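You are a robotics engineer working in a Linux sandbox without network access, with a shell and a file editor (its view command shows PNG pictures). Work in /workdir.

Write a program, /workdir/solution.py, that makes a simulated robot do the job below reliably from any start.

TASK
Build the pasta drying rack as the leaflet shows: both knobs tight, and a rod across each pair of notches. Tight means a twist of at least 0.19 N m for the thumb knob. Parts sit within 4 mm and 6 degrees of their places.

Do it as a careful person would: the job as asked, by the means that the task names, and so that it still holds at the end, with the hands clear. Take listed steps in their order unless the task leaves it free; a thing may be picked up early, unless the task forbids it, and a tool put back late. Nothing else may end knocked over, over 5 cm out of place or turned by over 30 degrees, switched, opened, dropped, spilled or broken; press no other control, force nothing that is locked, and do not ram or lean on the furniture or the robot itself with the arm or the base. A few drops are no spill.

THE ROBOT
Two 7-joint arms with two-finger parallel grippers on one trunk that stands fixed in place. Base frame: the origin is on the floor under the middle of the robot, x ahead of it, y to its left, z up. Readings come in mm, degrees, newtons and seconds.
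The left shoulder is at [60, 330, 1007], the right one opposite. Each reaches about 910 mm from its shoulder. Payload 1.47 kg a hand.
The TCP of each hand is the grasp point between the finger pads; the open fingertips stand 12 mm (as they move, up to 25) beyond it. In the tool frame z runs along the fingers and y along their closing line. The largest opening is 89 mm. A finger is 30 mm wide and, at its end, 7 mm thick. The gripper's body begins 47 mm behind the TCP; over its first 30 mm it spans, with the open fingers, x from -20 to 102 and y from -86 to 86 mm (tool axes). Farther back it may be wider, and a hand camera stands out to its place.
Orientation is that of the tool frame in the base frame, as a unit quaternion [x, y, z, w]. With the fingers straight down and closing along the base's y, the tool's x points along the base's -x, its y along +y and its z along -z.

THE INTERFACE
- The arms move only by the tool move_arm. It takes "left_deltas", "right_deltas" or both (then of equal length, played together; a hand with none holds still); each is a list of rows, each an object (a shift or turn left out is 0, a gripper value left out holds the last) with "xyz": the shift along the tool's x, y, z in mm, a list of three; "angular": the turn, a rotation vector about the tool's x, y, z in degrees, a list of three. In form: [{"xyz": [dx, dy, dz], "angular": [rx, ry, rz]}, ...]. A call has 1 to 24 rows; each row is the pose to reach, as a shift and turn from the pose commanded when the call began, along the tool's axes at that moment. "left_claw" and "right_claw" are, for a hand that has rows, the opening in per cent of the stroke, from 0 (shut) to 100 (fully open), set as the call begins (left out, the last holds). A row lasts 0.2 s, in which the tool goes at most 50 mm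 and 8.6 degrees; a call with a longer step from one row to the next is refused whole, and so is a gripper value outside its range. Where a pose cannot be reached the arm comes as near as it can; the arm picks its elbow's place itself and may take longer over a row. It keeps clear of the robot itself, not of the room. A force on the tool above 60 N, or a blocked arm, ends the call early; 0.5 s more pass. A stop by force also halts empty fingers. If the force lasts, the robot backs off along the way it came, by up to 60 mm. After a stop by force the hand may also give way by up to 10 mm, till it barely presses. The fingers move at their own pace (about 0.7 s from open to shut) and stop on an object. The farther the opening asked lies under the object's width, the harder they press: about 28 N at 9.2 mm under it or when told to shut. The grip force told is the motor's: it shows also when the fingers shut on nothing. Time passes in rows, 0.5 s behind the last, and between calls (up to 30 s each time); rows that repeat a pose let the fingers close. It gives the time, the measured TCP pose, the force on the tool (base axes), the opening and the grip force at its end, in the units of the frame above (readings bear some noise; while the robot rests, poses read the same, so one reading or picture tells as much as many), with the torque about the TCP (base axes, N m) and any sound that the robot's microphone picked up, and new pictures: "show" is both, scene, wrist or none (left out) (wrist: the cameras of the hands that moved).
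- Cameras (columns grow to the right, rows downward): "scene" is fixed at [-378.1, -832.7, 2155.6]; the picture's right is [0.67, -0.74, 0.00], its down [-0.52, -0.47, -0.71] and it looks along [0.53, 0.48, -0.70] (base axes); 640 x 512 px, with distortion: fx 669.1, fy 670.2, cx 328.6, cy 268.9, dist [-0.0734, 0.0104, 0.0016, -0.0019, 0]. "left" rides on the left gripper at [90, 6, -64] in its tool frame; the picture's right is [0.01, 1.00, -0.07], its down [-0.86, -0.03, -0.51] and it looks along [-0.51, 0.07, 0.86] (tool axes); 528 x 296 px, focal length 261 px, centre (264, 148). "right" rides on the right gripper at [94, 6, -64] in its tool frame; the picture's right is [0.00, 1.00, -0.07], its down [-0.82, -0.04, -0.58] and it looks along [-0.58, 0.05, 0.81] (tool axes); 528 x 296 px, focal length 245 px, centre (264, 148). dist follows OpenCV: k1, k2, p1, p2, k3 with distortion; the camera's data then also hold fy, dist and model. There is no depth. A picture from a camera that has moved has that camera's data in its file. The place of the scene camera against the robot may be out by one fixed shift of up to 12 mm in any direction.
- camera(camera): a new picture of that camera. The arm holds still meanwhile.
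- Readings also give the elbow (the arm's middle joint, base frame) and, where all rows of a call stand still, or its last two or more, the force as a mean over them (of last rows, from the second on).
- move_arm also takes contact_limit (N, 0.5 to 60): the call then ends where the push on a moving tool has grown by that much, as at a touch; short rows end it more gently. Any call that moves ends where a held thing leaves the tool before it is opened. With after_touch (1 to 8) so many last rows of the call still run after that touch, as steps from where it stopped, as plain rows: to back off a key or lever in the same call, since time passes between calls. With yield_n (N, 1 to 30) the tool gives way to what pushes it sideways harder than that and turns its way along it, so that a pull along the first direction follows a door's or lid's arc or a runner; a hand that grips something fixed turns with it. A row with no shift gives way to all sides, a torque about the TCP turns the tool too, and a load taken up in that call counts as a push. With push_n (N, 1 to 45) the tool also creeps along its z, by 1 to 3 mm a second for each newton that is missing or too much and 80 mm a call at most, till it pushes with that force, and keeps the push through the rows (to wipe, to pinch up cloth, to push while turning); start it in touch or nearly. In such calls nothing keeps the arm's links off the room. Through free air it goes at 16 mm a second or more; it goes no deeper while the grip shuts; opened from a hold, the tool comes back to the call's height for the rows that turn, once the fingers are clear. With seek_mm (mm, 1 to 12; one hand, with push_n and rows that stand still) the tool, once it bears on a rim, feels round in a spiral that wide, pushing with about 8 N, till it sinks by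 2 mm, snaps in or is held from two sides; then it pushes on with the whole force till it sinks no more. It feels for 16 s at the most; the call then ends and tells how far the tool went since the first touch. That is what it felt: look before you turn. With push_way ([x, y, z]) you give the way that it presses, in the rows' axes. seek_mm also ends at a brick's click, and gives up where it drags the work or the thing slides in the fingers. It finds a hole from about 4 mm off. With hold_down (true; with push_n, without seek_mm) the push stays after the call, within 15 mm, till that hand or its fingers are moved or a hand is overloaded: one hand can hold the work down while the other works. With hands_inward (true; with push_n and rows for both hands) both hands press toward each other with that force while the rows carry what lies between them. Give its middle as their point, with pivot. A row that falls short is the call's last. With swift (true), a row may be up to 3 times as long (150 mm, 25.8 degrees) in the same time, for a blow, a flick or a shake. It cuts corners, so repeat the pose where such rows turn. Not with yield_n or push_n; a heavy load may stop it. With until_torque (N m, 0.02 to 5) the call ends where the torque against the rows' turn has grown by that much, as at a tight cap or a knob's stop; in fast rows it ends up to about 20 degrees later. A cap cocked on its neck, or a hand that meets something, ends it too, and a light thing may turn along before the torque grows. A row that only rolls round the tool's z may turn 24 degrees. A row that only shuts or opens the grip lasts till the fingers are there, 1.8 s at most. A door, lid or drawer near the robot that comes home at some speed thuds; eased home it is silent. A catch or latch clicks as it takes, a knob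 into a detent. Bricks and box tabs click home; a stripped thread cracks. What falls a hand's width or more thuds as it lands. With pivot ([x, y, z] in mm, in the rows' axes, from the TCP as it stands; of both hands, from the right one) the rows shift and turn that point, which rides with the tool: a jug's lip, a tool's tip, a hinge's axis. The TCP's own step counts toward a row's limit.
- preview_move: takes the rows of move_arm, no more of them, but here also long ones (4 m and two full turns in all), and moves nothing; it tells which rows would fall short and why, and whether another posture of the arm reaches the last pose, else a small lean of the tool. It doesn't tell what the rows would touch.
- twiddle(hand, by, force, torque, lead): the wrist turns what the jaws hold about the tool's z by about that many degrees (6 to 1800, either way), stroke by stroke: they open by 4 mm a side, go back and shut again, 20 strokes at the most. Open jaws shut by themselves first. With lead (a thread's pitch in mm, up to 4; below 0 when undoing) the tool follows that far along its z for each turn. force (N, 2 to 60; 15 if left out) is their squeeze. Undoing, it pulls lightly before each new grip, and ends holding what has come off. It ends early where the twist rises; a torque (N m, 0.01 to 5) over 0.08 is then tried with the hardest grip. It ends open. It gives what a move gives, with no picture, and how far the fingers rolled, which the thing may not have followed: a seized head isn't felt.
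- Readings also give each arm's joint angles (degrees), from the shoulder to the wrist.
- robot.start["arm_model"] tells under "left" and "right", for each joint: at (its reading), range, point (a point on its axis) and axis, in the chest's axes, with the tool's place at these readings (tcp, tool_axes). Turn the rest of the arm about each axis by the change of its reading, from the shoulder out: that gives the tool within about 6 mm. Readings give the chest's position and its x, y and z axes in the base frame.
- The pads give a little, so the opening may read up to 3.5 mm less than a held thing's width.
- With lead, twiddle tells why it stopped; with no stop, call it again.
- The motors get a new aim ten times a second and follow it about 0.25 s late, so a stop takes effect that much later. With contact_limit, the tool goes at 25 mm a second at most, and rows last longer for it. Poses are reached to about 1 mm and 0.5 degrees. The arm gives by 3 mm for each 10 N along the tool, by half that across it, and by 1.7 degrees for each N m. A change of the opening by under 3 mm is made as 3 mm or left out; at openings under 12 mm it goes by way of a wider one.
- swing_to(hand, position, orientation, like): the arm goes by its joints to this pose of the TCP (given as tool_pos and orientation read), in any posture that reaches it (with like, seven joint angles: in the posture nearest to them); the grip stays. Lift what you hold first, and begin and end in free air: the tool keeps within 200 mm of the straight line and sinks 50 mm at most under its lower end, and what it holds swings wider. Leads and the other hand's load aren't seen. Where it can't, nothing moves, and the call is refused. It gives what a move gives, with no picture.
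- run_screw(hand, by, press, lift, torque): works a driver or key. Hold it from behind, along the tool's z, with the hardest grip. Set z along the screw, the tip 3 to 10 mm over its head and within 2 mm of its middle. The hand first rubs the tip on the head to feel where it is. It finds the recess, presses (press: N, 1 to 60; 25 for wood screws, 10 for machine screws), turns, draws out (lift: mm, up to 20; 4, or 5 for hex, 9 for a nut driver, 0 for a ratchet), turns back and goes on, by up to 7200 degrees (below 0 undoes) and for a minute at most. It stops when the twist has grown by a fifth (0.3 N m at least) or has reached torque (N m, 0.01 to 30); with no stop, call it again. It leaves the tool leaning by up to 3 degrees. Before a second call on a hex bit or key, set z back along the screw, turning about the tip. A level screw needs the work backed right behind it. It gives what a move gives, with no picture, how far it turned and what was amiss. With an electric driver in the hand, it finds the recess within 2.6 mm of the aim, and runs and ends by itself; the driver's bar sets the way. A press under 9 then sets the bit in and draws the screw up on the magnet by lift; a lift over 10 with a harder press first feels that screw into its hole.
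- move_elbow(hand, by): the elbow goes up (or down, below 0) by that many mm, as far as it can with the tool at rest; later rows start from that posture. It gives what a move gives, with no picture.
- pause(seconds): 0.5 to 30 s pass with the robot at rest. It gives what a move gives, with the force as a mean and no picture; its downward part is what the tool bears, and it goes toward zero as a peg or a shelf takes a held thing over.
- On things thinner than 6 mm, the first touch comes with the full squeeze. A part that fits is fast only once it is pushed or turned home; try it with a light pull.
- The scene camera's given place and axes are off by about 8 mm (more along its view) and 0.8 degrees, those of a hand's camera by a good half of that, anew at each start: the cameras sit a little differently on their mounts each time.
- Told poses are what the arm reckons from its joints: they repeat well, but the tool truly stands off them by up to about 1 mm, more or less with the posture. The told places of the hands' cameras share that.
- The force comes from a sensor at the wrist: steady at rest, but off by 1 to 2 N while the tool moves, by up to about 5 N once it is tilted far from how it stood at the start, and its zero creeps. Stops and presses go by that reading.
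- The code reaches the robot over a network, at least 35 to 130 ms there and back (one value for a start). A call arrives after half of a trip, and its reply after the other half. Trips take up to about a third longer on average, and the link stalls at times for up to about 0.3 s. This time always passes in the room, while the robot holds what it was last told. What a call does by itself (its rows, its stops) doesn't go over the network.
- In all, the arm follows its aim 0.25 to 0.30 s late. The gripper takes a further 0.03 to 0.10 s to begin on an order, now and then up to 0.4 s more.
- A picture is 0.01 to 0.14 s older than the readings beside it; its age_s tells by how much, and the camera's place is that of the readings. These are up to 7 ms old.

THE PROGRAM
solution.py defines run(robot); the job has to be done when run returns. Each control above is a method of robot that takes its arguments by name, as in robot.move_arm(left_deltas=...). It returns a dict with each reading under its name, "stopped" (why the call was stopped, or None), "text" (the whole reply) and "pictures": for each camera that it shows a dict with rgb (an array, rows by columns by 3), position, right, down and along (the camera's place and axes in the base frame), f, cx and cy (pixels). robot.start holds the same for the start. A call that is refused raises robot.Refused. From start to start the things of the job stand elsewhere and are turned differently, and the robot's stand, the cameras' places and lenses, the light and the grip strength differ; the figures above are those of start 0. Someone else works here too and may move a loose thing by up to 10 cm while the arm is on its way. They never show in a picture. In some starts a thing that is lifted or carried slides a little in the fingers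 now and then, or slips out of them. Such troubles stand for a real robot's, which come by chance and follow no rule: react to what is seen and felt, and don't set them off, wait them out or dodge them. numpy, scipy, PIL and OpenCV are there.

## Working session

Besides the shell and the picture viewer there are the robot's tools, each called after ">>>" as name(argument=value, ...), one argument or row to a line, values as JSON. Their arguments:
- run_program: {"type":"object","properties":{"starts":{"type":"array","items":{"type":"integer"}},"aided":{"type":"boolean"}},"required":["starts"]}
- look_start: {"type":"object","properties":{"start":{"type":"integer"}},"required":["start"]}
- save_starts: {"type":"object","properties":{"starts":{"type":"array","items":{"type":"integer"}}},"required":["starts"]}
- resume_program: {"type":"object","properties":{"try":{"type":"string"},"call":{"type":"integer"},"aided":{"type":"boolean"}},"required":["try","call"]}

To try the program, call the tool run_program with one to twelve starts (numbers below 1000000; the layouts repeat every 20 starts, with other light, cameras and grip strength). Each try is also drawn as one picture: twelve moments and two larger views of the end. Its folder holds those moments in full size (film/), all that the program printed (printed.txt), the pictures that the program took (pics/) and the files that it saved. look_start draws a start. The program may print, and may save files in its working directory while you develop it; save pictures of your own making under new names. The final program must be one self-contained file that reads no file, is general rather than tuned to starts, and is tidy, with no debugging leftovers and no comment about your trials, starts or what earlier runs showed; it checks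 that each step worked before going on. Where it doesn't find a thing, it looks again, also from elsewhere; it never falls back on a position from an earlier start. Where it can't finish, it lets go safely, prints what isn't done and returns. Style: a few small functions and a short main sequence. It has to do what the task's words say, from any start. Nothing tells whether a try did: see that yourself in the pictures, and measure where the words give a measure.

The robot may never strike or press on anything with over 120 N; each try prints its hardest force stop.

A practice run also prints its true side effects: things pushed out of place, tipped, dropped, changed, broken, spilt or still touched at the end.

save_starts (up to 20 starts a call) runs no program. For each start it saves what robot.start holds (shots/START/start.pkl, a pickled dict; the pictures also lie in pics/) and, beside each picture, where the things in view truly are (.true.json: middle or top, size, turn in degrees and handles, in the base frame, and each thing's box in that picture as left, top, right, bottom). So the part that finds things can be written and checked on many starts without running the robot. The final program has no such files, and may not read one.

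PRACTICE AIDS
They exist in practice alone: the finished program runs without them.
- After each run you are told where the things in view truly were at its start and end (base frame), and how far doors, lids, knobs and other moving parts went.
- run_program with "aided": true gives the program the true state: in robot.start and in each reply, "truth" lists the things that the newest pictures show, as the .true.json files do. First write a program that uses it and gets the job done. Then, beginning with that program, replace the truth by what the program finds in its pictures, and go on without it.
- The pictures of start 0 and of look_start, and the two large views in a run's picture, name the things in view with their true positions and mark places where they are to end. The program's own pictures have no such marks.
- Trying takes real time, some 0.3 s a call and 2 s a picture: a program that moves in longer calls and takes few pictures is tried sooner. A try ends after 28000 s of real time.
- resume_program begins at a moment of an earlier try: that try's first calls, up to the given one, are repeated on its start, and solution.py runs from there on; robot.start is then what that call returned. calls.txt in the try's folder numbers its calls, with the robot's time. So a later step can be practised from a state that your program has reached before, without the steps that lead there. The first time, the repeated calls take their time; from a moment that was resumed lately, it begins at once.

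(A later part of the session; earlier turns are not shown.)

```bash
cd /workdir/dev && cat p3_job.py
```

```text
# ---------------------------------------------------------------- finding things

UNSEEN = box((200, 1200), 2000, (0, 1020))  # kept clear of until the things in it are found
SURVEY = {'left': ((400, 420, 28), (620, 480, 28), (800, 280, 55), (800, 40, 55), (640, 160, 28), (420, 60, 28)),
          'right': ((400, -300, 28), (620, -300, 28), (560, -40, 28))}  # x, y and the tool's pitch

# Sides to look from: the camera's turn from outward, the tool's pitch, and the distance.
FROM_AFAR = (-130, 0, 380), (-60, -20, 360), (0, 40, 400), (60, -20, 360), (130, 0, 380)
FROM_NEARBY = (100, 0, 240), (0, 45, 260), (-100, 0, 240)
FROM_CLOSE = (-110, -15, 200), (0, -15, 200), (110, -15, 200)
FROM_ABOVE = (-70, 10, 420), (0, 28, 420), (70, 10, 420)

PLAIN, SURE, GONE = .72, .6, .5  # shares of its outline with which a part shows plainly, is there, is gone


class Seat:
    """A place in the rack, at an offset from the parts in the seats that bear it."""

    def __init__(self, kind, bearers=(), offset=(0, 0, 0), facing=None):
        self.kind, self.bearers, self.offset, self.facing = kind, bearers, offset, facing
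        self.part, self.loose = None, kind is KNOB

    @property
    def ready(self):
        return all(seat.part and seat.ready for seat in self.bearers)

    @property
    def done(self):
        return self.part and not self.loose

    @property
    def ground(self):
        return self.bearers[0].ground if self.bearers else self

    @property
    def ideal(self):
        """Its pose in a rack without any play."""
        if not self.bearers:
            return self.pose
        return np.mean([seat.ideal for seat in self.bearers], 0) @ shift(*self.offset)

    @property
    def error(self):
        """How far its part is from there, seen from above. A crossbar can also turn, within its play."""
        error = inv(rigid(self.ideal)) @ self.part.aligned(self.ideal)
        return norm(error[:2, 3]) + 2 * abs(rotvec(error)[2]) * (self.kind is BAR)

    @property
    def pose(self):
        """Where its part belongs. One that rests on two others is centred over the base, lengthwise."""
        if not self.bearers:
            return self.part.aligned(self.facing)
        points = [apply(seat.part.aligned(seat.pose), self.offset) for seat in self.bearers]
        middle, along, level = np.mean(points, 0), unit(points[0] - points[-1]), self.ground.pose
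        way = middle - level[:3, 3]
        way -= along * (along[:2] @ way[:2])
        return about(level, nudge([*way, *np.degrees(np.cross(unit(level[:3, 0]), along))]))

    @property
    def entry(self):
        """Where its part is let go of: a knob atop its thread, a rod a little inward so as not to tip the posts."""
        return self.pose @ shift(0, -self.offset[1] / 100, THREAD * (self.kind is KNOB))

    def holds(self, part, slack):
        """Whether the part sits in it. A rod may be off lengthwise, and a loose knob sits higher."""
        error = inv(rigid(self.pose)) @ part.aligned(self.pose)
        away = error[:3, 3] - [0, 0, np.clip(error[2, 3], 0, THREAD) * self.loose]
        away /= 5 if self.kind is ROD else 1.5, 1.5, 2
        turned = rotvec(error) * ((0, 2, 2) if self.kind is ROD else (1, 1, self.kind is not KNOB))
        return part.kind is self.kind and norm(away) < slack and norm(turned) < 3 * slack


THREAD = 6.3  # how far a knob goes down as it is tightened
NOTCHES = -36, 100, -68, 68, -100, 36  # from far to near on each side, keeping the posts balanced
STANDS = 181  # how far a crossbar is over the foot of its post
TIPPED = [turn(x, y) for x, y in product((0, -4, 4), repeat=2)]  # how a post can stand in its socket


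def rack_seats(base, arm):
    """The seats in the leaflet's order, with y pointing away from that arm."""
    ground = Seat(BASE, facing=base.aligned(arm.facing(base.pose[:3, 3]) @ turn(z=-90)))
    ground.part = base
    posts = [Seat(POST, [ground], (x, 0, 168)) for x in (90, -90)]
    bars = [Seat(BAR, [post], (0, 0, 23)) for post in posts]
    knobs = [Seat(KNOB, [bar], (0, 0, 25)) for bar in reversed(bars)]
    return [ground, *posts, *bars, *knobs, *(Seat(ROD, bars, (0, y, 5)) for y in NOTCHES)]


class Bench:
    """The two arms, and what is known of the things on the table."""

    def __init__(self, robot):
        self.arms = [Arm(robot, side) for side in SURVEY]
        self.table = shift(z=740)  # a usual height, to aim the first pictures by
        self.fixtures, self.parts, self.seats, self.spots = [UNSEEN], [], [], []
        self.setbacks = 0
        self.last_seen = {}  # for a kind, where a part of it went missing

    @property
    def size(self):
        return self.table[0, 0]

    @property
    def rack(self):
        return [seat.part for seat in self.seats if seat.part]

    def spares(self, kind):
        return [part for part in self.parts if part.kind is kind and part not in self.rack]

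    def missing(self, kind):
        return kind.count - sum(part.kind is kind for part in (*self.parts, self.arm.held) if part)

    def boxes(self, *but):
        return [part.box for part in self.parts if part not in but]

    def screens(self, *but):
        return self.boxes(*but) + [self.arm.pose @ load for load in self.arm.load]

    def obstacles(self, *but, arm=None):
        """The boxes that an arm has to keep clear of, with the other arm's column and its parked hand."""
        other = next(other for other in self.arms if other is not (arm or self.arm))
        column, hand = shift(*other.pivots[0]) @ box(140, 140, (-300, 70)), other.pose @ box(220, 220, (-300, 25))
        return self.fixtures + self.boxes(*but) + [column] + [hand] * other.parked

    def doubts(self, count):
        """Chance costs that make the choices differ after setbacks."""
        return np.random.default_rng(self.setbacks).uniform(0, 12 * max(0, self.setbacks - 1), count)

    def travel(self, pose):
        arm, obstacles = self.arm, self.obstacles()
        if not (arm.travel(pose, obstacles) or arm.travel(arm.home, obstacles) and arm.travel(pose, obstacles)):
            raise Setback(f'the {arm.side} arm finds no clear way')

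    def use(self, arm):
        """Makes way for this arm by parking the other one."""
        for self.arm in self.arms:
            if self.arm is not arm and not self.arm.parked:
                self.travel(self.arm.home)
        self.arm = arm

    def glance(self, point, yaw, pitch, reach, part=None):
        """A picture of the point, from as nearly that side and distance as the arm can take it."""
        unsure = [pose @ kind.shape.box for kind, pose in self.last_seen.items() if self.missing(kind)]
        arm, obstacles = self.arm, self.obstacles() + unsure + ([part.box] if part else [])
        changes = sorted(product((0, 15, 30, 45), (0, 25, -25, 50, -50), (0, 40, 90, 150)),
                         key=lambda c: c[0] + abs(c[1]) + c[2] / 3)
        poses = [shift(*point) @ arm.facing(point) @ turn(y=-tilt) @ turn(z=yaw + aside) @ DOWN @ turn(y=pitch)
                 @ shift(*-arm.mount[:3, 3] - (reach + more) * unit(np.array([-.47, .06, .88])))
                 for tilt, aside, more in changes]
        room = arm.room(arm.solve(poses), hand_boxes(arm.opening) + arm.load, obstacles).min(1)
        screens = box_faces(self.boxes(part) if part else [])
        for pose in np.array(poses)[room > MARGIN + 2]:
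            if not hidden((pose @ arm.mount)[:3, 3], point[None], screens)[0] and arm.travel(pose, obstacles):
                return [arm.picture()]
        return []

    def survey(self, arm):
        self.use(arm)
        return [view for x, y, pitch in SURVEY[arm.side]
                for view in self.glance(np.array([x, y, self.table[2, 3]]), 0, pitch, 500)]

    def look(self, pose, sides, part=None):
        return [view for side in sides for view in self.glance(pose[:3, 3], *side, part)]

    def look_across(self, pose, reach):
        """Two opposite views, with the pose's x running across the pictures."""
        x, y = (self.arm.facing(pose[:3, 3]).T @ pose)[:2, 0]
        return self.look(pose, [(np.degrees(np.arctan2(y, x)) + side, 0, reach) for side in (90, -90)])

    def look_at_rack(self):
        return self.look_across(self.rack[0].pose @ shift(z=185), 290)

    def refit(self, part, views):
        kind, slides = part.kind, range(-24, 25, 12) if part.kind is ROD else [0]
        fits = [fit_pose(kind, part.pose @ shift(x=x), views, self.screens(part), kind.spread) for x in slides]
        return max(fits, key=lambda fit: merit(fit) - distance(fit.pose, part.pose) / 2)

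    def measure(self, part, views):
        """Measures the part anew. Gives the share of it that is there: all, if it is out of sight."""
        fit = self.refit(part, views)
        if fit.count > 30 and fit.share > SURE:
            part.pose = fit.pose
        return fit.share if fit.count > 30 else 1

    def rack_in_place(self, views):
        """Whether most of what shows of the rack is where it was."""
        fits = [(self.refit(part, views), part.pose) for part in self.rack]
        return sum(fit.count * (1 if fit.share > SURE and distance(fit.pose, pose) < 3 else -1)
                   for fit, pose in fits) >= 0

    def forget(self, part):
        self.parts.remove(part)
        self.last_seen[part.kind] = part.pose
        for seat in self.seats:
            seat.part = None if seat.part is part else seat.part

    def admit(self, kind, fit):
        """Takes a missing part into account if it shows where no other one is. Dark spots can pass for a knob."""
        sunk = max(0, self.table[2, 3] - apply(fit.pose, kind.shape.corners)[:, 2].min())
        part, least = Part(kind, shift(z=sunk) @ fit.pose), PLAIN if kind is KNOB and self.setbacks < 3 else SURE
        apart = all(distance(part.box, other) > 11 for other in self.boxes())
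        if self.missing(kind) and apart and fit.count > 60 and fit.share > least:
            self.parts.append(part)

    def fit_closely(self, part, patch):
        """Fits a part to pictures from close by: resting as its patch does or, if that isn't plain, propped up."""
        def best(guesses):
            return max((fit_guise(part.kind, guess, views, self.boxes()) for guess in guesses), key=merit)

        views, middle = self.look(part.box, FROM_CLOSE, part), shift(*part.box[:3, 3])
        fit = best([patch, shift(*(middle - patch @ part.kind.shape.box)[:3, 3]) @ patch])
        if part.kind is KNOB or fit.share > PLAIN:
            return fit
        slants = [shift(z=8) @ middle @ spin @ turn(x=10) @ inv(middle @ spin) @ part.pose for spin in spins(60)]
        fit = best([fit.pose, part.pose, *slants])
        return best([fit.pose])

    def identify(self, kind, views):
        """Looks for the missing parts of a kind on the table. What isn't plain is seen from close by."""
        for rest in kind.rests:
            if not self.missing(kind) or not views:
                return
            tall = [part.box for part in self.parts if part.kind is not BASE]
            found = patches(kind, self.table @ rest, views, tall)[:self.missing(kind) + 8]
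            fits = [fit_guise(kind, pose, views, self.boxes()) for _, pose in found]
            ratings = [score + fit.share * fit.count / (fit.count + 50) for (score, _), fit in zip(found, fits)]
            for rating, fit, (_, pose) in sorted(zip(ratings, fits, found), key=lambda item: -item[0]):
                if not self.missing(kind) or rating < .9:
                    break
                if kind is KNOB or fit.share < PLAIN or fit.count < 800:
                    fit = self.fit_closely(Part(kind, fit.pose), pose)
                self.admit(kind, fit)

    def search(self, kind):
        """Looks for what is missing of a kind: near its last place, on the rack, then all over the table."""
        if self.missing(kind) and kind in self.last_seen:
            views = self.look(shift(*self.last_seen[kind][:2, 3]) @ self.table, FROM_ABOVE)
            if not self.rack_in_place(views):
                self.inspect()
            self.identify(kind, views)
        if self.missing(kind):
            self.inspect()
        for arm in sorted(self.arms, key=lambda arm: arm is not self.arm):
            if self.missing(kind):
                self.identify(kind, self.survey(arm))

    def find_rack(self, riders, views):
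        """The pose of a base that may have been moved, with these parts on it."""
        base = self.rack[0]
        above = self.look(base.pose, FROM_ABOVE)
        found = Part(BASE, find_base(above, self.table)).aligned(base.pose)
        fits = [fit_pose(BASE, guess, views + above, self.screens(base, *riders)
                         + [guess @ inv(base.pose) @ part.box for part in riders], BASE.spread)
                for guess in (base.pose, *(found @ shift(x, y) for x, y in product((-16, -8, 0, 8, 16), (-8, 0, 8))))]
        fit = max(fits, key=merit)
        if fit.share < SURE:
            raise Setback('the base does not show clearly')
        return fit.pose

    def follow_tipping(self, riders, views):
        """Sees by each crossbar whether its post has tipped. What rests on both goes along halfway."""
        for bar in (part for part in riders if part.kind is BAR):
            ideal = min((seat.ideal for seat in self.seats if seat.kind is BAR), key=lambda p: distance(p, bar.pose))
            foot = ideal @ shift(z=-STANDS)
            best = max((fit_pose(BAR, guess, views, self.screens(bar), BAR.spread)
                        for guess in (bar.pose, *foot @ TIPPED @ shift(z=STANDS))), key=merit)
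            if merit(best) > 15:
                x, y = np.degrees((inv(foot) @ (best.pose - bar.pose))[:2, 3] / STANDS)
                for part in riders:
                    share = 1 - abs((inv(foot) @ part.pose)[0, 3]) / 180
                    part.pose = foot @ turn(-share * y, share * x) @ inv(foot) @ part.pose
                bar.pose = best.pose

    def follow_rack(self, riders):
        """Measures the base, and takes it that these parts on it went along. Gives views of them."""
        base, before, views = self.rack[0], self.rack[0].pose, self.look_at_rack()
        self.follow_tipping(riders, views)
        if self.measure(base, views) < .75:
            base.pose = self.find_rack(riders, views)
        for part in riders:
            part.pose = base.pose @ inv(before) @ part.pose
        if distance(base.pose, before) > 2:
            views = self.look_at_rack()
            self.follow_tipping(riders, views)
        return views

    def inspect(self, *parts):
        """Measures the rack and these parts on it, and sees which seats are filled."""
        riders = [*self.rack[1:], *parts]
        views = self.follow_rack(riders)
        for part in riders:
            if self.measure(part, views) < GONE and (part in parts or part.kind is ROD) and not self.arm.held:
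                self.forget(part)
        for seat in self.seats:
< truncated lines 298-380 >
... * abs(aside))
               for handle, pitch, (aside, depth) in product(handles, range(-180, 180, 15), kind.pads)]
    holds, costs = map(np.array, zip(*options))
    fits = gaps(holds[:, None] @ hand_boxes(width + kind.play), [kind.shape.box])[:, 0] > 2
    return holds[fits], costs[fits]


def underlay(bench, kind, pose):
    """The box of a mat that may lie under a part."""
    top = min(apply(pose, kind.shape.corners)[:, 2].min(), bench.table[2, 3] + 9)
    return shift(*pose[:2, 3], top) @ box(400, 400, (-20, 0))


def rate_holds(bench, arm, part, pose, holds, lift):
    """For each hold on the part, were it at that pose: how awkward it is, and the tool's best pose."""
    hand = hand_boxes(part.kind.width * bench.size + part.kind.play)
    obstacles = bench.obstacles(part, arm=arm) + [underlay(bench, part.kind, pose)]
    tools = (pose @ part.kind.twins)[:, None] @ holds
    costs = np.full(tools.shape[:2], np.inf)
    free = (lean(tools) < 100) & (distance(pose, shift(*arm.pivots[0])) < 900)
    free[free] = gaps(tools[free][:, None] @ hand, obstacles).min(1) > 1.2
    if free.any():
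        at = tools[free]
        joints = arm.solve(np.concatenate([at, shift(z=lift) @ at]))
        room = np.min([*np.split(arm.room(joints, hand, obstacles), 2),
                       *(gaps((at @ shift(z=-z))[:, None] @ hand, obstacles) for z in (BACK / 2, BACK))], 0)
        roofed = np.min([gaps((shift(z=z) @ at)[:, None] @ hand, obstacles) for z in (100, 150, 200)], (0, 2)) < 15
        joints = joints.reshape(2, -1, 7)
        spare = np.minimum(joints - JOINT_LIMITS[:, 0], JOINT_LIMITS[:, 1] - joints)[..., 3:].min((0, 2))
        cost = (lean(at) + abs(joints[0, :, 6]) / 15 + abs(joints[0, :, 0]) + (60 / room.clip(5)).sum(1)
                + 60 / spare.clip(1) + 40 * roofed + bench.doubts(len(at)))
        costs[free] = np.where((room.min(1) > 1) & (np.ptp(joints, axis=0).max(1) < 40) & (spare > 3), cost, np.inf)
    return costs.min(0), tools[costs.argmin(0), np.arange(len(holds))]


def plan_grasp(bench, part, stops):
    """How to take the part so that it can go to the first of these poses, by way of the others if
    need be. Gives the arm, the hold, the tool's pose and the number of the stop to go to, or None."""
    holds, hold_costs = holds_on(part.kind, part.kind.handles, bench.size)
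    rated = [[rate_holds(bench, arm, part, pose, holds, part.kind.lift) for arm in bench.arms]
             for pose in (part.pose, *stops)]
    costs = np.array([[cost for cost, _ in row] for row in rated])
    moves = costs[:, None] + costs + hold_costs + [[100 if arm is bench.arm else 120] for arm in bench.arms]
    chain = shortest_chain(np.nan_to_num(moves.min((2, 3)), posinf=0))
    if not chain:
        return None
    arm, hold = np.unravel_index(moves[0, chain[1]].argmin(), costs.shape[1:])
    return bench.arms[arm], holds[hold], rated[0][arm][1][hold], chain[1] - 1


def lay_bys(bench, kind):
    """Poses in which a knob can be laid down, to be taken anew."""
    ways = [shift(z=14), shift(z=7) @ DOWN] + [shift(z=22) @ spin @ turn(x=90) for spin in spins(45)]
    poses = [spot @ way for spot in bench.spots for way in ways if kind is KNOB]
    return [pose for pose in poses if gaps([pose @ kind.shape.box], bench.boxes()).min() > 10]


# ---------------------------------------------------------------- handling

# Torques over the 0.19 N m asked for, and degrees a row. Should the base slide, it lags behind the quick twists.
TWISTS = (.22, 2), (.24, 6), (.22, 6), (.21, 6)
TRUE = 3.2  # how far off its place a mounted part may be


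def still_there(bench, part, views):
    """Measures a part from over its handle. From there, a rod's ends show too poorly to go by."""
    before = part.pose
    share = bench.measure(part, views)
    along = (inv(part.pose) @ before)[0, 3] * (part.kind is ROD)
    part.pose = part.pose @ shift(x=along)
    return share > SURE - bench.setbacks / 10 and abs(along) < 18


def reach_for(bench, part, hold):
    """Brings the open fingers round the part, seeing on the way that it is still there."""
    arm, play = bench.arm, part.kind.play
    roomy = gaps(part.pose @ hold @ hand_boxes(part.width + 2 * play), bench.obstacles(part)).min() > 1
    arm.open_to(part.width + (2 if roomy else 1) * play)
    bench.travel(arm.backed(part.pose @ hold))
    views = [arm.picture()]
    there = still_there(bench, part, views)
    if there:
        arm.move(arm.backed(part.pose @ hold @ shift(z=8)))
        if not arm.move(part.pose @ hold, step=4, contact_limit=6):
            arm.move(arm.aim @ shift(z=-2))
        there = still_there(bench, part, views + [arm.picture()])
        if there and distance(arm.pose, part.pose @ hold) < 7 + bench.setbacks:
            return
        arm.move(arm.backed(arm.aim))
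    bench.forget(part)
    raise Setback(f'the fingers do not get round a {part.kind.name}' if there else
                  f'a {part.kind.name} is no longer where it was')


def let_go(arm, part):
    arm.held = None
    arm.open_to(part.width + part.kind.play)
    arm.move(arm.backed(arm.aim), step=12)


def pick(bench, part, hold):
    arm = bench.arm
    reach_for(bench, part, hold)
    arm.open_to(0)
    off = inv(arm.pose) @ part.pose @ hold
    arm.held, arm.hold, arm.slip = part, hold, shift(off[0, 3], 0, off[2, 3]) @ turn(y=rotvec(off)[1])
    bench.forget(part)
    if part.box[2, 3] < bench.table[2, 3] + 150:
        part.origin = part.pose
    if not (arm.gripping and arm.move(shift(z=part.kind.lift) @ arm.aim, step=10) and arm.gripping):
        raise Setback(f'a {part.kind.name} did not come up')


def see_slip(arm, view):
    """Measures how the part lies in the fingers now. How far it has slid down is left to touch."""
    def slipped(x, twist):
        return pads @ shift(x[0], 0, x[1]) @ turn(y=x[2] + twist) @ inv(pads) @ arm.grip

    def fitted(twist):
        fits = [fit_edges(arm.held.kind.shape, [view], [], lambda x, _: (
            shift(z=x[3] - slide) @ arm.pose @ shift(y=x[4]) @ turn(x=x[5]) @ slipped(x, twist)),
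            (.7, .7, 2, 4, 1, 1), 8) for slide in (0, 6, 12)]
        x, share, _ = max(fits, key=lambda fit: min(fit[1], PLAIN))
        return share - abs(twist) / 100, slipped(x, twist)

    pads = shift(*min((arm.grip @ arm.held.kind.handles)[:, :3, 3], key=norm))
    rating, grip = max(map(fitted, (0, 7, -7, 14, -14, 21, -21)), key=lambda item: item[0])
    if rating > GONE:
        arm.slip = grip @ arm.hold


def touch_down(arm, pose):
    """Lowers the held part over that pose till it bears; gives its height above the pose then."""
    arm.move(shift(z=arm.aim[2, 3] - pose[2, 3]) @ pose)
    arm.move(shift(z=-6) @ pose, step=3, contact_limit=arm.held.kind.push)
    if not arm.gripping:
        raise Setback(f'a {arm.held.kind.name} slipped out')
    return arm.pose[2, 3] - pose[2, 3]


def set_in(arm, pose):
    """Lowers the held part into its seat, and tells whether it went in.

    Unless it plainly does, it touches the rim beside the seat, and feels about till it sinks under that.
    """
    def aside(radius, angle):
        return shift(*apply(turn(z=angle), pose[:3, 1])[:2] * radius) @ pose

    kind = arm.held.kind
    if kind is not KNOB and touch_down(arm, pose) < 5:
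        return True
    arm.move(shift(z=kind.lift) @ pose, step=10)
    rim = touch_down(arm, aside(7.5, 0))
    for radius, angle in ((0, 0), *product((1.8, 3.6), (0, 180, 90, 270, 45, 225, 135, 315))):
        arm.move(shift(z=4) @ arm.aim)
        if touch_down(arm, aside(radius, angle)) < rim - kind.sinks:
            return True
    return False


def place(bench, pose, seat=None):
    """Puts the held part at that pose, which is the seat's if one is given, and lets go of it."""
    arm, part = bench.arm, bench.arm.held
    (cost,), (tool,) = rate_holds(bench, arm, part, pose, arm.hold[None], part.kind.lift)
    if np.isinf(cost):
        if seat:
            put_back(bench)
        raise Setback(f'the place of a {part.kind.name} is out of reach')
    pose = tool @ inv(arm.hold)
    bench.travel(shift(z=part.kind.lift) @ tool)
    view = arm.picture()
    if part.kind is not ROD or bench.setbacks:  # a rod is held in balance, and its slant shows poorly
        see_slip(arm, view)
    if seat and not bench.rack_in_place([view]):
        arm.move(arm.backed(arm.aim))
        if not bench.rack_in_place(bench.look_at_rack()):
            put_back(bench)
            bench.inspect()
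            raise Setback('the rack is no longer where it was')
        bench.travel(shift(z=part.kind.lift) @ tool)
    goal = rigid(pose @ inv(arm.grip))
    if not seat and part.kind is not POST:
        touch_down(arm, goal)
    elif not set_in(arm, goal) and seat:
        arm.move(shift(z=part.kind.lift) @ goal)
        if bench.setbacks % 2:
            put_back(bench)
            bench.forget(part)
        bench.inspect()
        raise Setback(f'a {part.kind.name} does not go in')
    part.pose = pose
    bench.parts.append(part)
    let_go(arm, part)
    return part


def put_back(bench):
    if bench.arm.held:
        place(bench, bench.arm.held.origin)


def fetch(bench, kind, spares, goal):
    """Takes up one of the parts for that pose. If it can't go there in one hold, it is laid down in a better way."""
    spares = sorted(spares, key=lambda part: (
        distance(part.pose, goal) > 40, round(part.aligned(goal)[2, 2]), distance(part.pose, goal)))
    for part, stops in product(spares, ([goal], [goal, *lay_bys(bench, kind)])):
        if plan := plan_grasp(bench, part, stops):
            break
    else:
        if spares:
            bench.forget(spares[bench.setbacks % len(spares)])
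            bench.search(kind)
        raise Setback(f'there is no {kind.name} that can be taken')
    arm, hold, tool, stop = plan
    if arm is not bench.arm:
        bench.use(arm)
        bench.inspect()
    part.pose = tool @ inv(hold)
    if part.kind is ROD:
        bench.measure(part, bench.look_across(part.pose, 210))
    pick(bench, part, hold)
    if stop:
        bench.forget(place(bench, stops[stop]))


def approach(bench, part, holds, hold_costs=0):
    """Brings a hand round a mounted part, in the best of these holds. Gives the arm, the hold and the tool's pose."""
    for arm in sorted(bench.arms, key=lambda arm: arm is not bench.arm):
        costs, tools = rate_holds(bench, arm, part, part.pose, holds, 0)
        best = (costs + hold_costs).argmin()
        if np.isfinite(costs[best]):
            bench.use(arm)
            part.pose = tools[best] @ inv(holds[best])
            reach_for(bench, part, holds[best])
            return arm, holds[best], tools[best]
    raise Setback(f'a {part.kind.name} is out of reach')


def draw_home(bench, seat):
    """Grips a crossbar or a rod off its middle and draws it to its very place. A tipped post comes along."""
    part = seat.part
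    arm, hold, _ = approach(bench, part, *holds_on(part.kind, part.kind.handles[1:2], bench.size))
    goal = Part(part.kind, seat.ideal).aligned(part.pose)
    if part.kind is BAR:
        goal[2, 3] = part.pose[2, 3]
    arm.open_to(0)
    arm.move(goal @ hold, step=2, contact_limit=8)
    let_go(arm, part)
    bench.inspect()
    if seat.part and seat.error > TRUE:
        raise Setback(f'a {part.kind.name} stays off its place')


def tighten(bench, seat):
    """Gives the knob a run of turns, on an upright post. It is tight once it takes the torque, down on its crossbar."""
    if seat.error > 2 * TRUE:
        return draw_home(bench, seat.bearers[0])
    knob = seat.part
    knob.pose = shift(*knob.pose[:3, 3]) @ grow(bench.size)
    arm, hold, tool = approach(bench, knob, np.array([grow(1 / bench.size) @ DOWN @ shift(z=-18)]))
    arm.move(shift(*knob.pose[:3, 3] - (tool @ inv(hold))[:3, 3]) @ tool)
    stopped = arm.spin()
    at_torque = stopped and arm.opening > knob.width and arm.twist(TWISTS)
    knob.pose[2, 3] = (arm.pose @ inv(hold))[2, 3]
    let_go(arm, knob)
    bench.inspect()
    seat.loose = not at_torque or knob.pose[2, 3] - seat.pose[2, 3] > 3
    if stopped and seat.loose:
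        raise Setback('a knob does not get tight')


# ---------------------------------------------------------------- the job

def turn_knobs(bench):
    """Lays a knob that is upside down on its side, while there is most room. Tells whether there is none."""
    put_back(bench)
    bench.search(KNOB)
    upturned = [knob for knob in bench.spares(KNOB) if knob.pose[2, 2] < -.5]
    if upturned:
        fetch(bench, KNOB, upturned, bench.rack[0].pose @ shift(z=216))
    return not upturned


def mount(bench, kind):
    """Takes the next step on the first seat that isn't done, or tells that those of this kind are."""
    undone = [seat for seat in bench.seats if not seat.done]
    if not any(seat.kind is kind for seat in undone):
        return True
    seat = undone[0]
    if seat.part:
        tighten(bench, seat)
    elif bench.arm.held:
        bench.inspect(place(bench, seat.entry, seat))
    else:
        bench.search(seat.kind)
        if not seat.part:
            fetch(bench, seat.kind, bench.spares(seat.kind), seat.entry)
    if seat.done:
        bench.setbacks = 0
    return False


def true_up(bench, kind):
    """Corrects the mounted part of this kind that is most off its place, or tells that none is."""
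    if not mount(bench, kind):
        return False
    seat = max((seat for seat in bench.seats if seat.kind is kind), key=lambda seat: seat.error)
    if seat.error <= TRUE:
        return True
    draw_home(bench, seat)
    return False


def withdraw(bench):
    put_back(bench)
    bench.use(None)
    return True


def persist(bench, step, *details):
    """Repeats the step till it tells that it is through, unless there are too many setbacks in a row."""
    bench.setbacks = 0
    for _ in range(80):
        arm = bench.arm
        try:
            if arm.held and not arm.gripping:
                bench.last_seen[arm.held.kind] = shift(*(arm.pose @ arm.grip - arm.held.pose)[:2, 3]) @ arm.held.pose
                let_go(arm, arm.held)
            if step(bench, *details):
                return True
        except (Setback, arm.robot.Refused) as setback:
            print(f'Setback: {setback}.')
            bench.setbacks += 1
            if bench.setbacks > 6:
                break
    return False


def run(robot):
    bench = Bench(robot)
    built = persist(bench, explore) and persist(bench, mount, POST)
    if built:
        persist(bench, turn_knobs)
        built = persist(bench, mount, BAR) and persist(bench, mount, KNOB)
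    if built:
        persist(bench, true_up, BAR)
        built = persist(bench, mount, ROD) and persist(bench, true_up, ROD)
    if not persist(bench, withdraw):
        print('Not done: the hands are not clear.')
    undone = ', '.join(seat.kind.name for seat in bench.seats if not seat.done)
    print('The rack is built.' if built else f"Not done: {undone or 'the whole rack'}.")
```

```bash
cd /workdir/dev && sed -n 296,382p p3_job.py
```

```text
                self.forget(part)
        for seat in self.seats:
            if seat.ready and (not seat.part or seat.kind is ROD) and not self.arm.held:
                if not seat.part and self.missing(seat.kind):
                    self.admit(seat.kind, self.refit(Part(seat.kind, seat.entry), views))
                slack = 3.6 if seat.part else 2.8
                seat.part = next((part for part in self.parts if seat.holds(part, slack)), None)


def find_base(views, table):
    found = patches(BASE, table, views, []) if views else []
    if not found:
        raise Setback('the base is not in sight')
    return found[0][1]


def calibrate(views, *guesses):
    """Finds the errors of one camera together with the base's pose and size, from the best of these guesses."""
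    def placed(guess, x):
        return guess @ shift(*x[12:15]) @ turn(z=x[15]) @ grow(1 + x[16])

    def fitted(guess):
        x, share, _ = fit_edges(
            BASE.shape, views, [], lambda x, v: v.pose @ inv(v.corrected(camera.errors + x[:12])) @ placed(guess, x),
            (4, 4, 7, .6, .6, .6, *[.12] * 6, 10, 10, 10, 3, .05), len(REACHES))
        return share, camera.errors + x[:12], placed(guess, x)

    camera = views[0].camera
    share, errors, pose = max(map(fitted, guesses), key=lambda item: item[0])
    if share < SURE:
        raise Setback('the base does not show clearly')
    camera.errors = errors
    for view in views:
        view.pose = view.corrected(errors)
    return pose


def first_look(bench, arm):
    """Surveys the table with one arm and calibrates its camera on the base."""
    views = bench.survey(arm)
    arm.camera.grey = np.median([view.image[:200] for view in views], (0, 1, 2))
    views += bench.look(find_base(views, bench.table) @ BASE.shape.box, FROM_AFAR)
    pose = calibrate(views, *(find_base(views, bench.table @ grow(size)) for size in (.94, 1, 1.06)))
    bench.table = shift(z=pose[2, 3]) @ grow(norm(pose[:3, 0]))
    return views, Part(BASE, pose)


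def mat_spots(bench):
    """Places on the mat of the posts and crossbars, halfway between them."""
    pairs = sorted(product(bench.spares(POST), bench.spares(BAR)), key=lambda p: distance(p[0].pose, p[1].pose))
    return [shift(*(post.pose + bar.pose)[:2, 3] / 2, bar.pose[2, 3]) @ grow(bench.size) @ shift(z=-11)
            for post, bar in pairs[:2]]


def explore(bench):
    """Finds the table, the leaflet and all the parts."""
    left, right = bench.arms
    bench.fixtures, bench.parts = [UNSEEN], []
    views, base = first_look(bench, left)
    bench.parts = [base]
    bench.identify(POST, views)
    bench.fixtures = [rigid(bench.table) @ box((200, 1200), 2000, (-50, 0)), find_leaflet(views, bench.table)]
    bench.fixtures += [post.pose @ box(35, 35, (-158, -141)) for post in bench.parts[1:]]
    views += bench.look(base.box, FROM_NEARBY)
    base.pose = calibrate(views, base.pose)
    more = first_look(bench, right)[0] + bench.look(base.box, FROM_NEARBY)
    base.pose = calibrate(more, base.pose)
    bench.table = shift(z=base.pose[2, 3]) @ grow(norm(base.pose[:3, 0]))
    bench.parts, bench.seats = [base], rack_seats(base, right)
    bench.measure(base, views)
    bench.use(left)
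    for kind in KINDS:
        bench.identify(kind, views + more)
        bench.search(kind)
    bench.spots = mat_spots(bench)
    return True


# ---------------------------------------------------------------- choosing grasps

def holds_on(kind, handles, size):
    """Poses of the tool on a part, in the part's frame, and how much each is to be avoided."""
    width = kind.width * size
    options = [(handle @ grow(1 / size) @ DOWN @ turn(y=pitch) @ shift(aside, 0, depth - fingertip(width)),
                1.5 * norm(handle[:3, 3]) + 8 * (kind.pads[0][1] - depth) + 4 * abs(aside))
               for handle, pitch, (aside, depth) in product(handles, range(-180, 180, 15), kind.pads)]
    holds, costs = map(np.array, zip(*options))
```

```bash
cd /workdir/dev && ls ../runs | tail -30; cat ../runs/044_start297/printed.txt; cat track.py; cat calls.py
```

```text
040_start270
040_start271
040_start282
040_start283
041_start300
041_start301
041_start302
041_start303
041_start304
041_start305
041_start306
041_start307
041_start308
041_start309
042_start307
043_start300
043_start307
043_start308
044_start225
044_start227
044_start234
044_start273
044_start276
044_start277
044_start278
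044_start279
044_start297
044_start298
044_start299
044_start307
Setback: the left arm was stopped: stopped (left hand): the held thing left the tool; the commanded pose is now the measured one.
Setback: there is no crossbar that can be taken.
Setback: there is no crossbar that can be taken.
Setback: there is no crossbar that can be taken.
Setback: there is no crossbar that can be taken.
The rack is built.
"""track.py RUN NAME: when the true pose of a thing changed"""
import sys,pickle,glob,numpy as np
p=sorted(glob.glob(f'../runs/*_start{sys.argv[1]}'))[-1]
s,log=pickle.load(open(p+'/log.pkl','rb')); last=None
for i,(n,k,r,_) in enumerate(log,1):
    if isinstance(r,dict) and r.get('truth'):
        now=[(t['centre'],t['yaw'],t['tilt']) for t in r['truth'] if sys.argv[2] in t['name']]
        if now and now!=last: print(i,now); last=now
import sys,pickle,glob,numpy as np
np.set_printoptions(precision=0,suppress=True,linewidth=200)
p=sorted(glob.glob(f'../runs/*_start{sys.argv[1]}'))[-1]
s,log=pickle.load(open(p+'/log.pkl','rb'))
f=lambda x:np.round(x).astype(int).tolist()
for i,(n,k,r,_) in enumerate(log,1):
    if int(sys.argv[2])<=i<=int(sys.argv[3]):
        if n=='camera' or isinstance(r,str): print(i,n,r if isinstance(r,str) else ''); continue
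        h=k.get('hand') or ('left' if 'left_deltas' in k else 'right')
        print(i,n[:5],h[0],np.round(r[h+'_tool_pos'],1).tolist(),'F',f(r[h+'_ft_force']),'w',r[h+'_gripper_width'],*(['J',f(r[h+'_joint angles'])] if '-j' in sys.argv else []),(r['stopped'] or '')[:50])
```

```bash
cd /workdir/dev && python3 track.py 297 bar | cut -c1-220 | head -30; python3 track.py 297 base | head -3; python3 track.py 297 post | cut -c1-200 | tail -3
```

```text
1 [([445.0, 364.0, 756.0], -104.0, 0), ([501.0, 350.0, 756.0], -104.0, 0)]
152 [([445.0, 364.0, 756.0], -104.0, 0), ([501.0, 350.0, 809.0], -104.0, 0)]
153 [([445.0, 364.0, 756.0], -104.0, 0), ([481.0, 359.0, 756.0], -106.0, 90)]
197 [([446.0, 364.0, 756.0], -104.0, 0), ([481.0, 359.0, 756.0], -106.0, 90)]
198 [([445.0, 363.0, 807.0], -104.0, 0), ([481.0, 359.0, 756.0], -106.0, 90)]
199 [([444.0, 364.0, 957.0], -104.0, 0), ([481.0, 359.0, 756.0], -106.0, 90)]
200 [([558.0, 184.0, 992.0], -126.0, 0), ([481.0, 359.0, 756.0], -106.0, 90)]
201 [([557.0, -52.0, 978.0], -148.0, 0), ([481.0, 359.0, 756.0], -106.0, 90)]
203 [([558.0, -52.0, 977.0], -148.0, 0), ([481.0, 359.0, 756.0], -106.0, 90)]
204 [([558.0, -53.0, 927.0], -148.0, 0), ([481.0, 359.0, 756.0], -106.0, 90)]
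205 [([557.0, -53.0, 927.0], -148.0, 0), ([481.0, 359.0, 756.0], -106.0, 90)]
219 [([557.0, -53.0, 927.0], -148.0, 0), ([481.0, 358.0, 808.0], -106.0, 90)]
220 [([557.0, -53.0, 927.0], -148.0, 0), ([503.0, 369.0, 924.0], -105.0, 90)]
221 [([557.0, -53.0, 927.0], -148.0, 0), ([481.0, 358.0, 1048.0], -106.0, 90)]
222 [([557.0, -53.0, 927.0], -148.0, 0), ([439.0, 227.0, 988.0], -83.0, 81)]
223 [([557.0, -53.0, 927.0], -148.0, 0), ([419.0, 129.0, 982.0], -39.0, 59)]
224 [([557.0, -53.0, 927.0], -148.0, 0), ([433.0, 83.0, 991.0], 4.0, 30)]
225 [([557.0, -53.0, 927.0], -148.0, 0), ([463.0, 99.0, 979.0], 32.0, 0)]
227 [([557.0, -53.0, 927.0], -148.0, 0), ([464.0, 99.0, 979.0], 31.0, 0)]
228 [([557.0, -53.0, 927.0], -148.0, 0), ([464.0, 99.0, 927.0], 32.0, 0)]
229 [([557.0, -53.0, 927.0], -148.0, 0), ([463.0, 99.0, 927.0], 32.0, 0)]
256 [([557.0, -53.0, 927.0], -148.0, 0), ([464.0, 99.0, 927.0], 32.0, 0)]
257 [([557.0, -53.0, 927.0], -148.0, 0), ([464.0, 98.0, 927.0], 32.0, 0)]
271 [([557.0, -53.0, 927.0], -148.0, 0), ([463.0, 99.0, 927.0], 28.0, 0)]
301 [([557.0, -53.0, 927.0], -148.0, 0), ([463.0, 98.0, 927.0], 32.0, 0)]
303 [([557.0, -53.0, 927.0], -148.0, 0), ([462.0, 99.0, 927.0], 32.0, 0)]
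304 [([557.0, -53.0, 927.0], -148.0, 0), ([462.0, 99.0, 927.0], 28.0, 0)]
305 [([557.0, -53.0, 927.0], -148.0, 0), ([462.0, 99.0, 927.0], 29.0, 0)]
306 [([557.0, -53.0, 927.0], -148.0, 0), ([463.0, 99.0, 927.0], 29.0, 0)]
328 [([558.0, -53.0, 927.0], -148.0, 0), ([463.0, 99.0, 927.0], 29.0, 0)]
1 [([510.0, 23.0, 751.0], -58.0, 0)]
521 [([462.0, 99.0, 848.0], -58.0, 0), ([557.0, -54.0, 848.0], -147.0, 0)]
557 [([462.0, 99.0, 848.0], -58.0, 0), ([557.0, -53.0, 848.0], -147.0, 0)]
558 [([463.0, 99.0, 848.0], -58.0, 0), ([557.0, -53.0, 848.0], -147.0, 0)]
```

```bash
cd /workdir/dev && cat p2_arm.py
```

```text
# ---------------------------------------------------------------- the arms

DOWN = turn(x=180)
JOINT_LIMITS = np.array([(-170, 170), (-112, 114), (-1, 1), (30, 178), (-120, 120), (-90, 170), (-160, 160)])
BACK = 70  # how far the hand draws back from a part
MARGIN = 20  # the room that an arm keeps on its way


def fingertip(opening):
    """How far the fingers reach beyond the TCP."""
    return np.sqrt(55 ** 2 - (opening / 2 - 9) ** 2) - 30


def finger_boxes(opening, slack=0):
    inner, tip = opening / 2, fingertip(opening)
    steps = (31, 7, 0, 10), (32, 13.5, 10, 40), (40, 30, 40, 58), (44, 48, 58, 100)
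    return [side @ box(width + 2 * slack, (inner - slack, inner + thick + slack), (tip - back, tip - front + slack))
            for width, thick, front, back in steps for side in spins(180)]


def hand_boxes(opening):
    return finger_boxes(opening) + [
        box(48, 104, (-82, -47)), box((-60, 42), 108, (-160, -82)),
        box((40, 120), 64, (-104, -47)), box(104, 104, (-295, -160))]


def gaps(boxes, others):
    """For each set of boxes, how far it is at least from each of the others (below 0 if they meet)."""
    a, b = np.broadcast_arrays(np.array(boxes)[..., None, :3, :], np.array(others)[:, :3])
    between = a[..., 3] - b[..., 3]
    gap = (abs(between) - abs(a[..., :3]).sum(-1) - abs(b[..., :3]).sum(-1)).max(-1)
    near = gap < 2 * MARGIN
    a, b = a[near][..., :3], b[near][..., :3]
    crossed = np.cross(a[..., None], b[..., None, :], axis=1).reshape(-1, 3, 9)
    axes = unit(np.concatenate([a, b, crossed + 1e-6], 2).transpose(0, 2, 1))
    gap[near] = (abs(axes @ between[near][..., None]).sum(2) - (abs(axes @ a) + abs(axes @ b)).sum(2)).max(1)
    return gap.min(-2)


def lean(poses):
    """The angle of the fingers from straight down."""
    return np.degrees(np.arccos(np.clip(-poses[..., 2, 2], -1, 1)))


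class Arm:
    def __init__(self, robot, side):
        self.robot, self.side, self.reply = robot, side, robot.start
        model, chest = robot.start['arm_model'][side], robot.start['chest position']
        self.zero, self.axes, self.pivots = model['at'], np.array(model['axis']), np.add(model['point'], chest)
        self.tool = shift(*np.add(model['tcp'], chest))
        self.tool[:3, :3] = self.pose[:3, :3]
        self.mount = inv(self.pose) @ camera_pose(robot.start['pictures'][side])
        self.home = shift(*self.pivots[0] * [1, 1.4, 1] + [220, 0, 120]) @ DOWN
        self.camera, self.aim = Camera(), self.pose
        self.held = None  # the part in the fingers
        self.hold = self.slip = None  # the tool's intended pose on it, and how far the part is off that

    def reading(self, name):
        return np.array(self.reply[f'{self.side}_{name}'])

    @property
    def pose(self):
        pose = shift(*self.reading('tool_pos'))
        pose[:3, :3] = Rotation.from_quat(self.reading('orientation')).as_matrix()
        return pose

    @property
    def opening(self):
        return float(self.reading('gripper_width'))

    @property
    def parked(self):
        return bool(distance(self.pose, self.home) < 20)

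    @property
    def gripping(self):
        return abs(self.opening - self.held.width) < 4

    @property
    def grip(self):
        """The pose of the held part in the tool's frame."""
        return self.slip @ inv(self.hold)

    @property
    def load(self):
        return [self.grip @ self.held.kind.shape.box] if self.held else []

    def facing(self, point):
        """The turn that takes the base frame's x to the way from the shoulder to that point."""
        x, y, _ = point - self.pivots[0]
        return turn(z=np.degrees(np.arctan2(y, x)))

    def forward(self, joints):
        """For rows of joint angles: the tool's poses, the joints' axes and their pivots."""
        moved, axes, pivots = np.tile(np.eye(4), (len(joints), 1, 1)), [], []
        for axis, pivot, angles in zip(self.axes, self.pivots, (joints - self.zero).T):
            axes.append(moved[:, :3, :3] @ axis)
            pivots.append(moved[:, :3] @ np.r_[pivot, 1])
            moved[:, :3, :3] = moved[:, :3, :3] @ Rotation.from_rotvec(np.outer(np.radians(angles), axis)).as_matrix()
            moved[:, :3, 3] = pivots[-1] - moved[:, :3, :3] @ pivot
        return moved @ self.tool, np.stack(axes, 1), np.stack(pivots, 1)

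    def solve(self, poses, wrist=80):
        """Joint angles for these poses with the elbow up, or NaN for those out of easy reach."""
        poses = np.array(poses)
        marks = np.array([[0, 0], [0, 0], [0, -200], [1, 1]])
        joints = np.tile([0., 0, 0, 100, 0, wrist, 0], (len(poses), 1))
        for _ in range(16):
            tools, axes, pivots = self.forward(joints)
            have, want = ((p @ marks)[:, :3].transpose(0, 2, 1) for p in (tools, poses))
            slopes = np.cross(axes[:, :, None], have[:, None] - pivots[:, :, None]).reshape(-1, 7, 6)
            slopes[:, [2, 6]] = 0
            step = np.linalg.solve(slopes @ slopes.transpose(0, 2, 1) + 50 * np.eye(7),
                                   slopes @ (want - have).reshape(-1, 6, 1))[..., 0]
            joints += np.degrees(step / np.maximum(1, 2 * abs(step).max(1, keepdims=True)))
        tools, axes, _ = self.forward(joints)
        twist = Rotation.from_matrix((poses @ inv(tools))[:, :3, :3]).as_rotvec(degrees=True)
        joints[:, 6] = (twist * axes[:, 6]).sum(1)
        bad = ((abs(want - have).max((1, 2)) > 1) | (abs(joints[:, 5]) < 14)
               | (joints != joints.clip(*JOINT_LIMITS.T)).any(1))
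        joints[bad] = self.solve(poses[bad], -60) if wrist > 0 and bad.any() else np.nan
        return joints

    def eased(self, poses):
        """The poses, each leant away from the shoulder as far as it takes to reach it, if a little will do."""
        poses = np.array(poses)
        for _ in range(4):
            short = np.flatnonzero(~(self.solve(poses)[:, 3] > JOINT_LIMITS[3, 0] + 8))
            if not len(short):
                break
            for i in short:
                facing = self.facing(poses[i, :3, 3])
                poses[i] = about(poses[i], facing @ turn(y=-4) @ facing.T)
        return poses

    def backed(self, pose):
        """The pose from which the open fingers come to this one, and to which they go from it."""
        return self.eased([pose @ shift(z=-BACK)])[0]

    def room(self, joints, hand, obstacles):
        """For rows of joint angles, the gap from hand and forearm to each obstacle."""
        gap = np.full((len(joints), len(obstacles)), -np.inf)
        known = ~np.isnan(joints).any(1)
        if known.any():
            tools, _, pivots = self.forward(joints[known])
            forearm = np.tile(box(100, 100, 100), (len(tools), 4, 1, 1))
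            forearm[..., :3, 3] = np.linspace(pivots[:, 5], pivots[:, 3], 4, axis=1)
            gap[known] = gaps(np.concatenate([tools[:, None] @ hand, forearm], 1), obstacles)
        return gap

    def waypoints(self, pose, scatter):
        """Postures: the present one, that for the pose, home, some above and behind, and some at random."""
        detours = [shift(*apply(self.facing(end[:3, 3]), [-back, 0, up])) @ end
                   for end in (self.pose, pose) for up in (30, 80, 150, 240) for back in (0, 70, 150, 240)]
        nodes = np.r_[[self.reading('joint angles')], self.solve([pose, self.home, *self.eased(detours)])]
        strays = nodes[:2] + np.random.default_rng(0).normal(0, (12, 15, 0, 20, 15, 15, 20), (scatter, 2, 7))
        return np.r_[nodes, strays.reshape(-1, 7).clip(*JOINT_LIMITS.T)]

    def route(self, pose, obstacles, scatter=0):
        """Postures that lead to the pose, clear of the obstacles. A load stays over the table if it can."""
        hand, nodes = hand_boxes(self.opening) + self.load, self.waypoints(pose, scatter)
        need = np.minimum(self.room(nodes, hand, obstacles).min(1) - 2, MARGIN)
        usable = (need == MARGIN) | (np.arange(len(nodes)) < 2) & np.isfinite(need)
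        ahead = self.forward(np.nan_to_num(nodes))[0][:, 0, 3]
        overhang = (ahead[:2].min() - ahead).clip(0) * len(self.load)
        lengths = np.where(np.outer(usable, usable), norm(nodes[:, None] - nodes, axis=2) + 30 + overhang, 0)
        checked = set()
        while chain := shortest_chain(lengths):
            legs = [leg for leg in zip(chain, chain[1:]) if leg not in checked]
            if not legs:
                return nodes[chain]
            for a, b in legs:
                checked.add((a, b))
                way = np.linspace(nodes[a], nodes[b], int(lengths[a, b] / 3))
                if self.room(way, hand, obstacles).min() < min(need[a], need[b]):
                    lengths[a, b] = 0
        return None if scatter else self.route(pose, obstacles, 60)

    def travel(self, pose, obstacles):
        """Swings to the pose by a clear way, and tells whether there was one."""
        chain = self.route(pose, obstacles)
        if chain is None:
            return False
        stops = np.concatenate([np.linspace(a, b, int(abs(b - a)[:6].max() / 35) + 2)[1:]
                                for a, b in zip(chain, chain[1:])])
        for joints, stop in zip(stops, [*self.forward(stops)[0][:-1], pose]):
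            try:
                self.reply = self.robot.swing_to(
                    hand=self.side, position=stop[:3, 3].tolist(), like=joints.tolist(),
                    orientation=Rotation.from_matrix(stop[:3, :3]).as_quat().tolist())
            except self.robot.Refused:
                return False
            self.aim = self.pose if self.reply['stopped'] else stop
            if self.reply['stopped']:
                raise Setback(f"the {self.side} arm was stopped: {self.reply['stopped']}")
        return True

    def move(self, pose, step=20, roll=6, hold=0, **options):
        """Goes straight to the pose, and tells whether it got there without a stop."""
        change = inv(self.aim) @ pose
        way, angles = change[:3, 3], rotvec(change)
        count = min(24, int(max(norm(way) / step, norm(angles) / roll)) + 1)
        shares = [*np.linspace(0, 1, count + 1)[1:], *[1] * hold]
        rows = [{'xyz': (way * share).tolist(), 'angular': (angles * share).tolist()} for share in shares]
        self.reply = self.robot.move_arm(**{f'{self.side}_deltas': rows}, **options)
        if self.reply['stopped']:
            share = np.clip((inv(self.aim) @ self.pose)[:3, 3] @ way / (way @ way + 1e-6), 0, 1)
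            pose = self.aim @ nudge(np.r_[way, angles] * share)
        reset = 'out of reach' in self.reply['text'] or 'is now the measured one' in self.reply['text']
        self.aim = self.pose if reset else pose
        return not self.reply['stopped']

    def open_to(self, opening):
        self.move(self.aim, hold=4, **{f'{self.side}_claw': min(100., opening / .89)})

    def spin(self):
        """Spins the knob between the fingers down its thread for a while. Tells whether that came to a stop."""
        self.reply = self.robot.twiddle(hand=self.side, by=1800, force=20, torque=.08, lead=1.)
        self.aim = self.pose
        return bool(self.reply['stopped'])

    def twist(self, twists):
        """Twists it till that takes one of these torques, then a little more. Tells whether it came to one."""
        opening = self.opening
        self.move(self.aim @ turn(z=-90))
        for torque, roll in twists:
            self.open_to(0)
            self.move(self.aim @ turn(z=17), roll=roll, until_torque=torque)
            if 'torque' in (self.reply['stopped'] or ''):
                self.move(self.aim @ turn(z=7), roll=2, until_torque=torque + .05)
                return True
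            self.open_to(opening)
        return False

    def picture(self):
        screens = [self.pose @ b for b in finger_boxes(self.opening, 1.5)[:6]]
        axes = self.forward(self.reading('joint angles')[None])[1][0]
        picture = self.robot.camera(camera=self.side)['pictures'][self.side]
        return View(picture, self.camera, screens, self.pose[:3, 3], axes)


def shortest_chain(lengths):
    """The cheapest chain of nodes from 0 to 1, where a length of 0 is no link; empty if there is none."""
    before = dijkstra(lengths, indices=0, return_predecessors=True)[1]
    chain = [1]
    while chain[0] > 0:
        chain.insert(0, before[chain[0]])
    return chain if chain[0] == 0 else []
```

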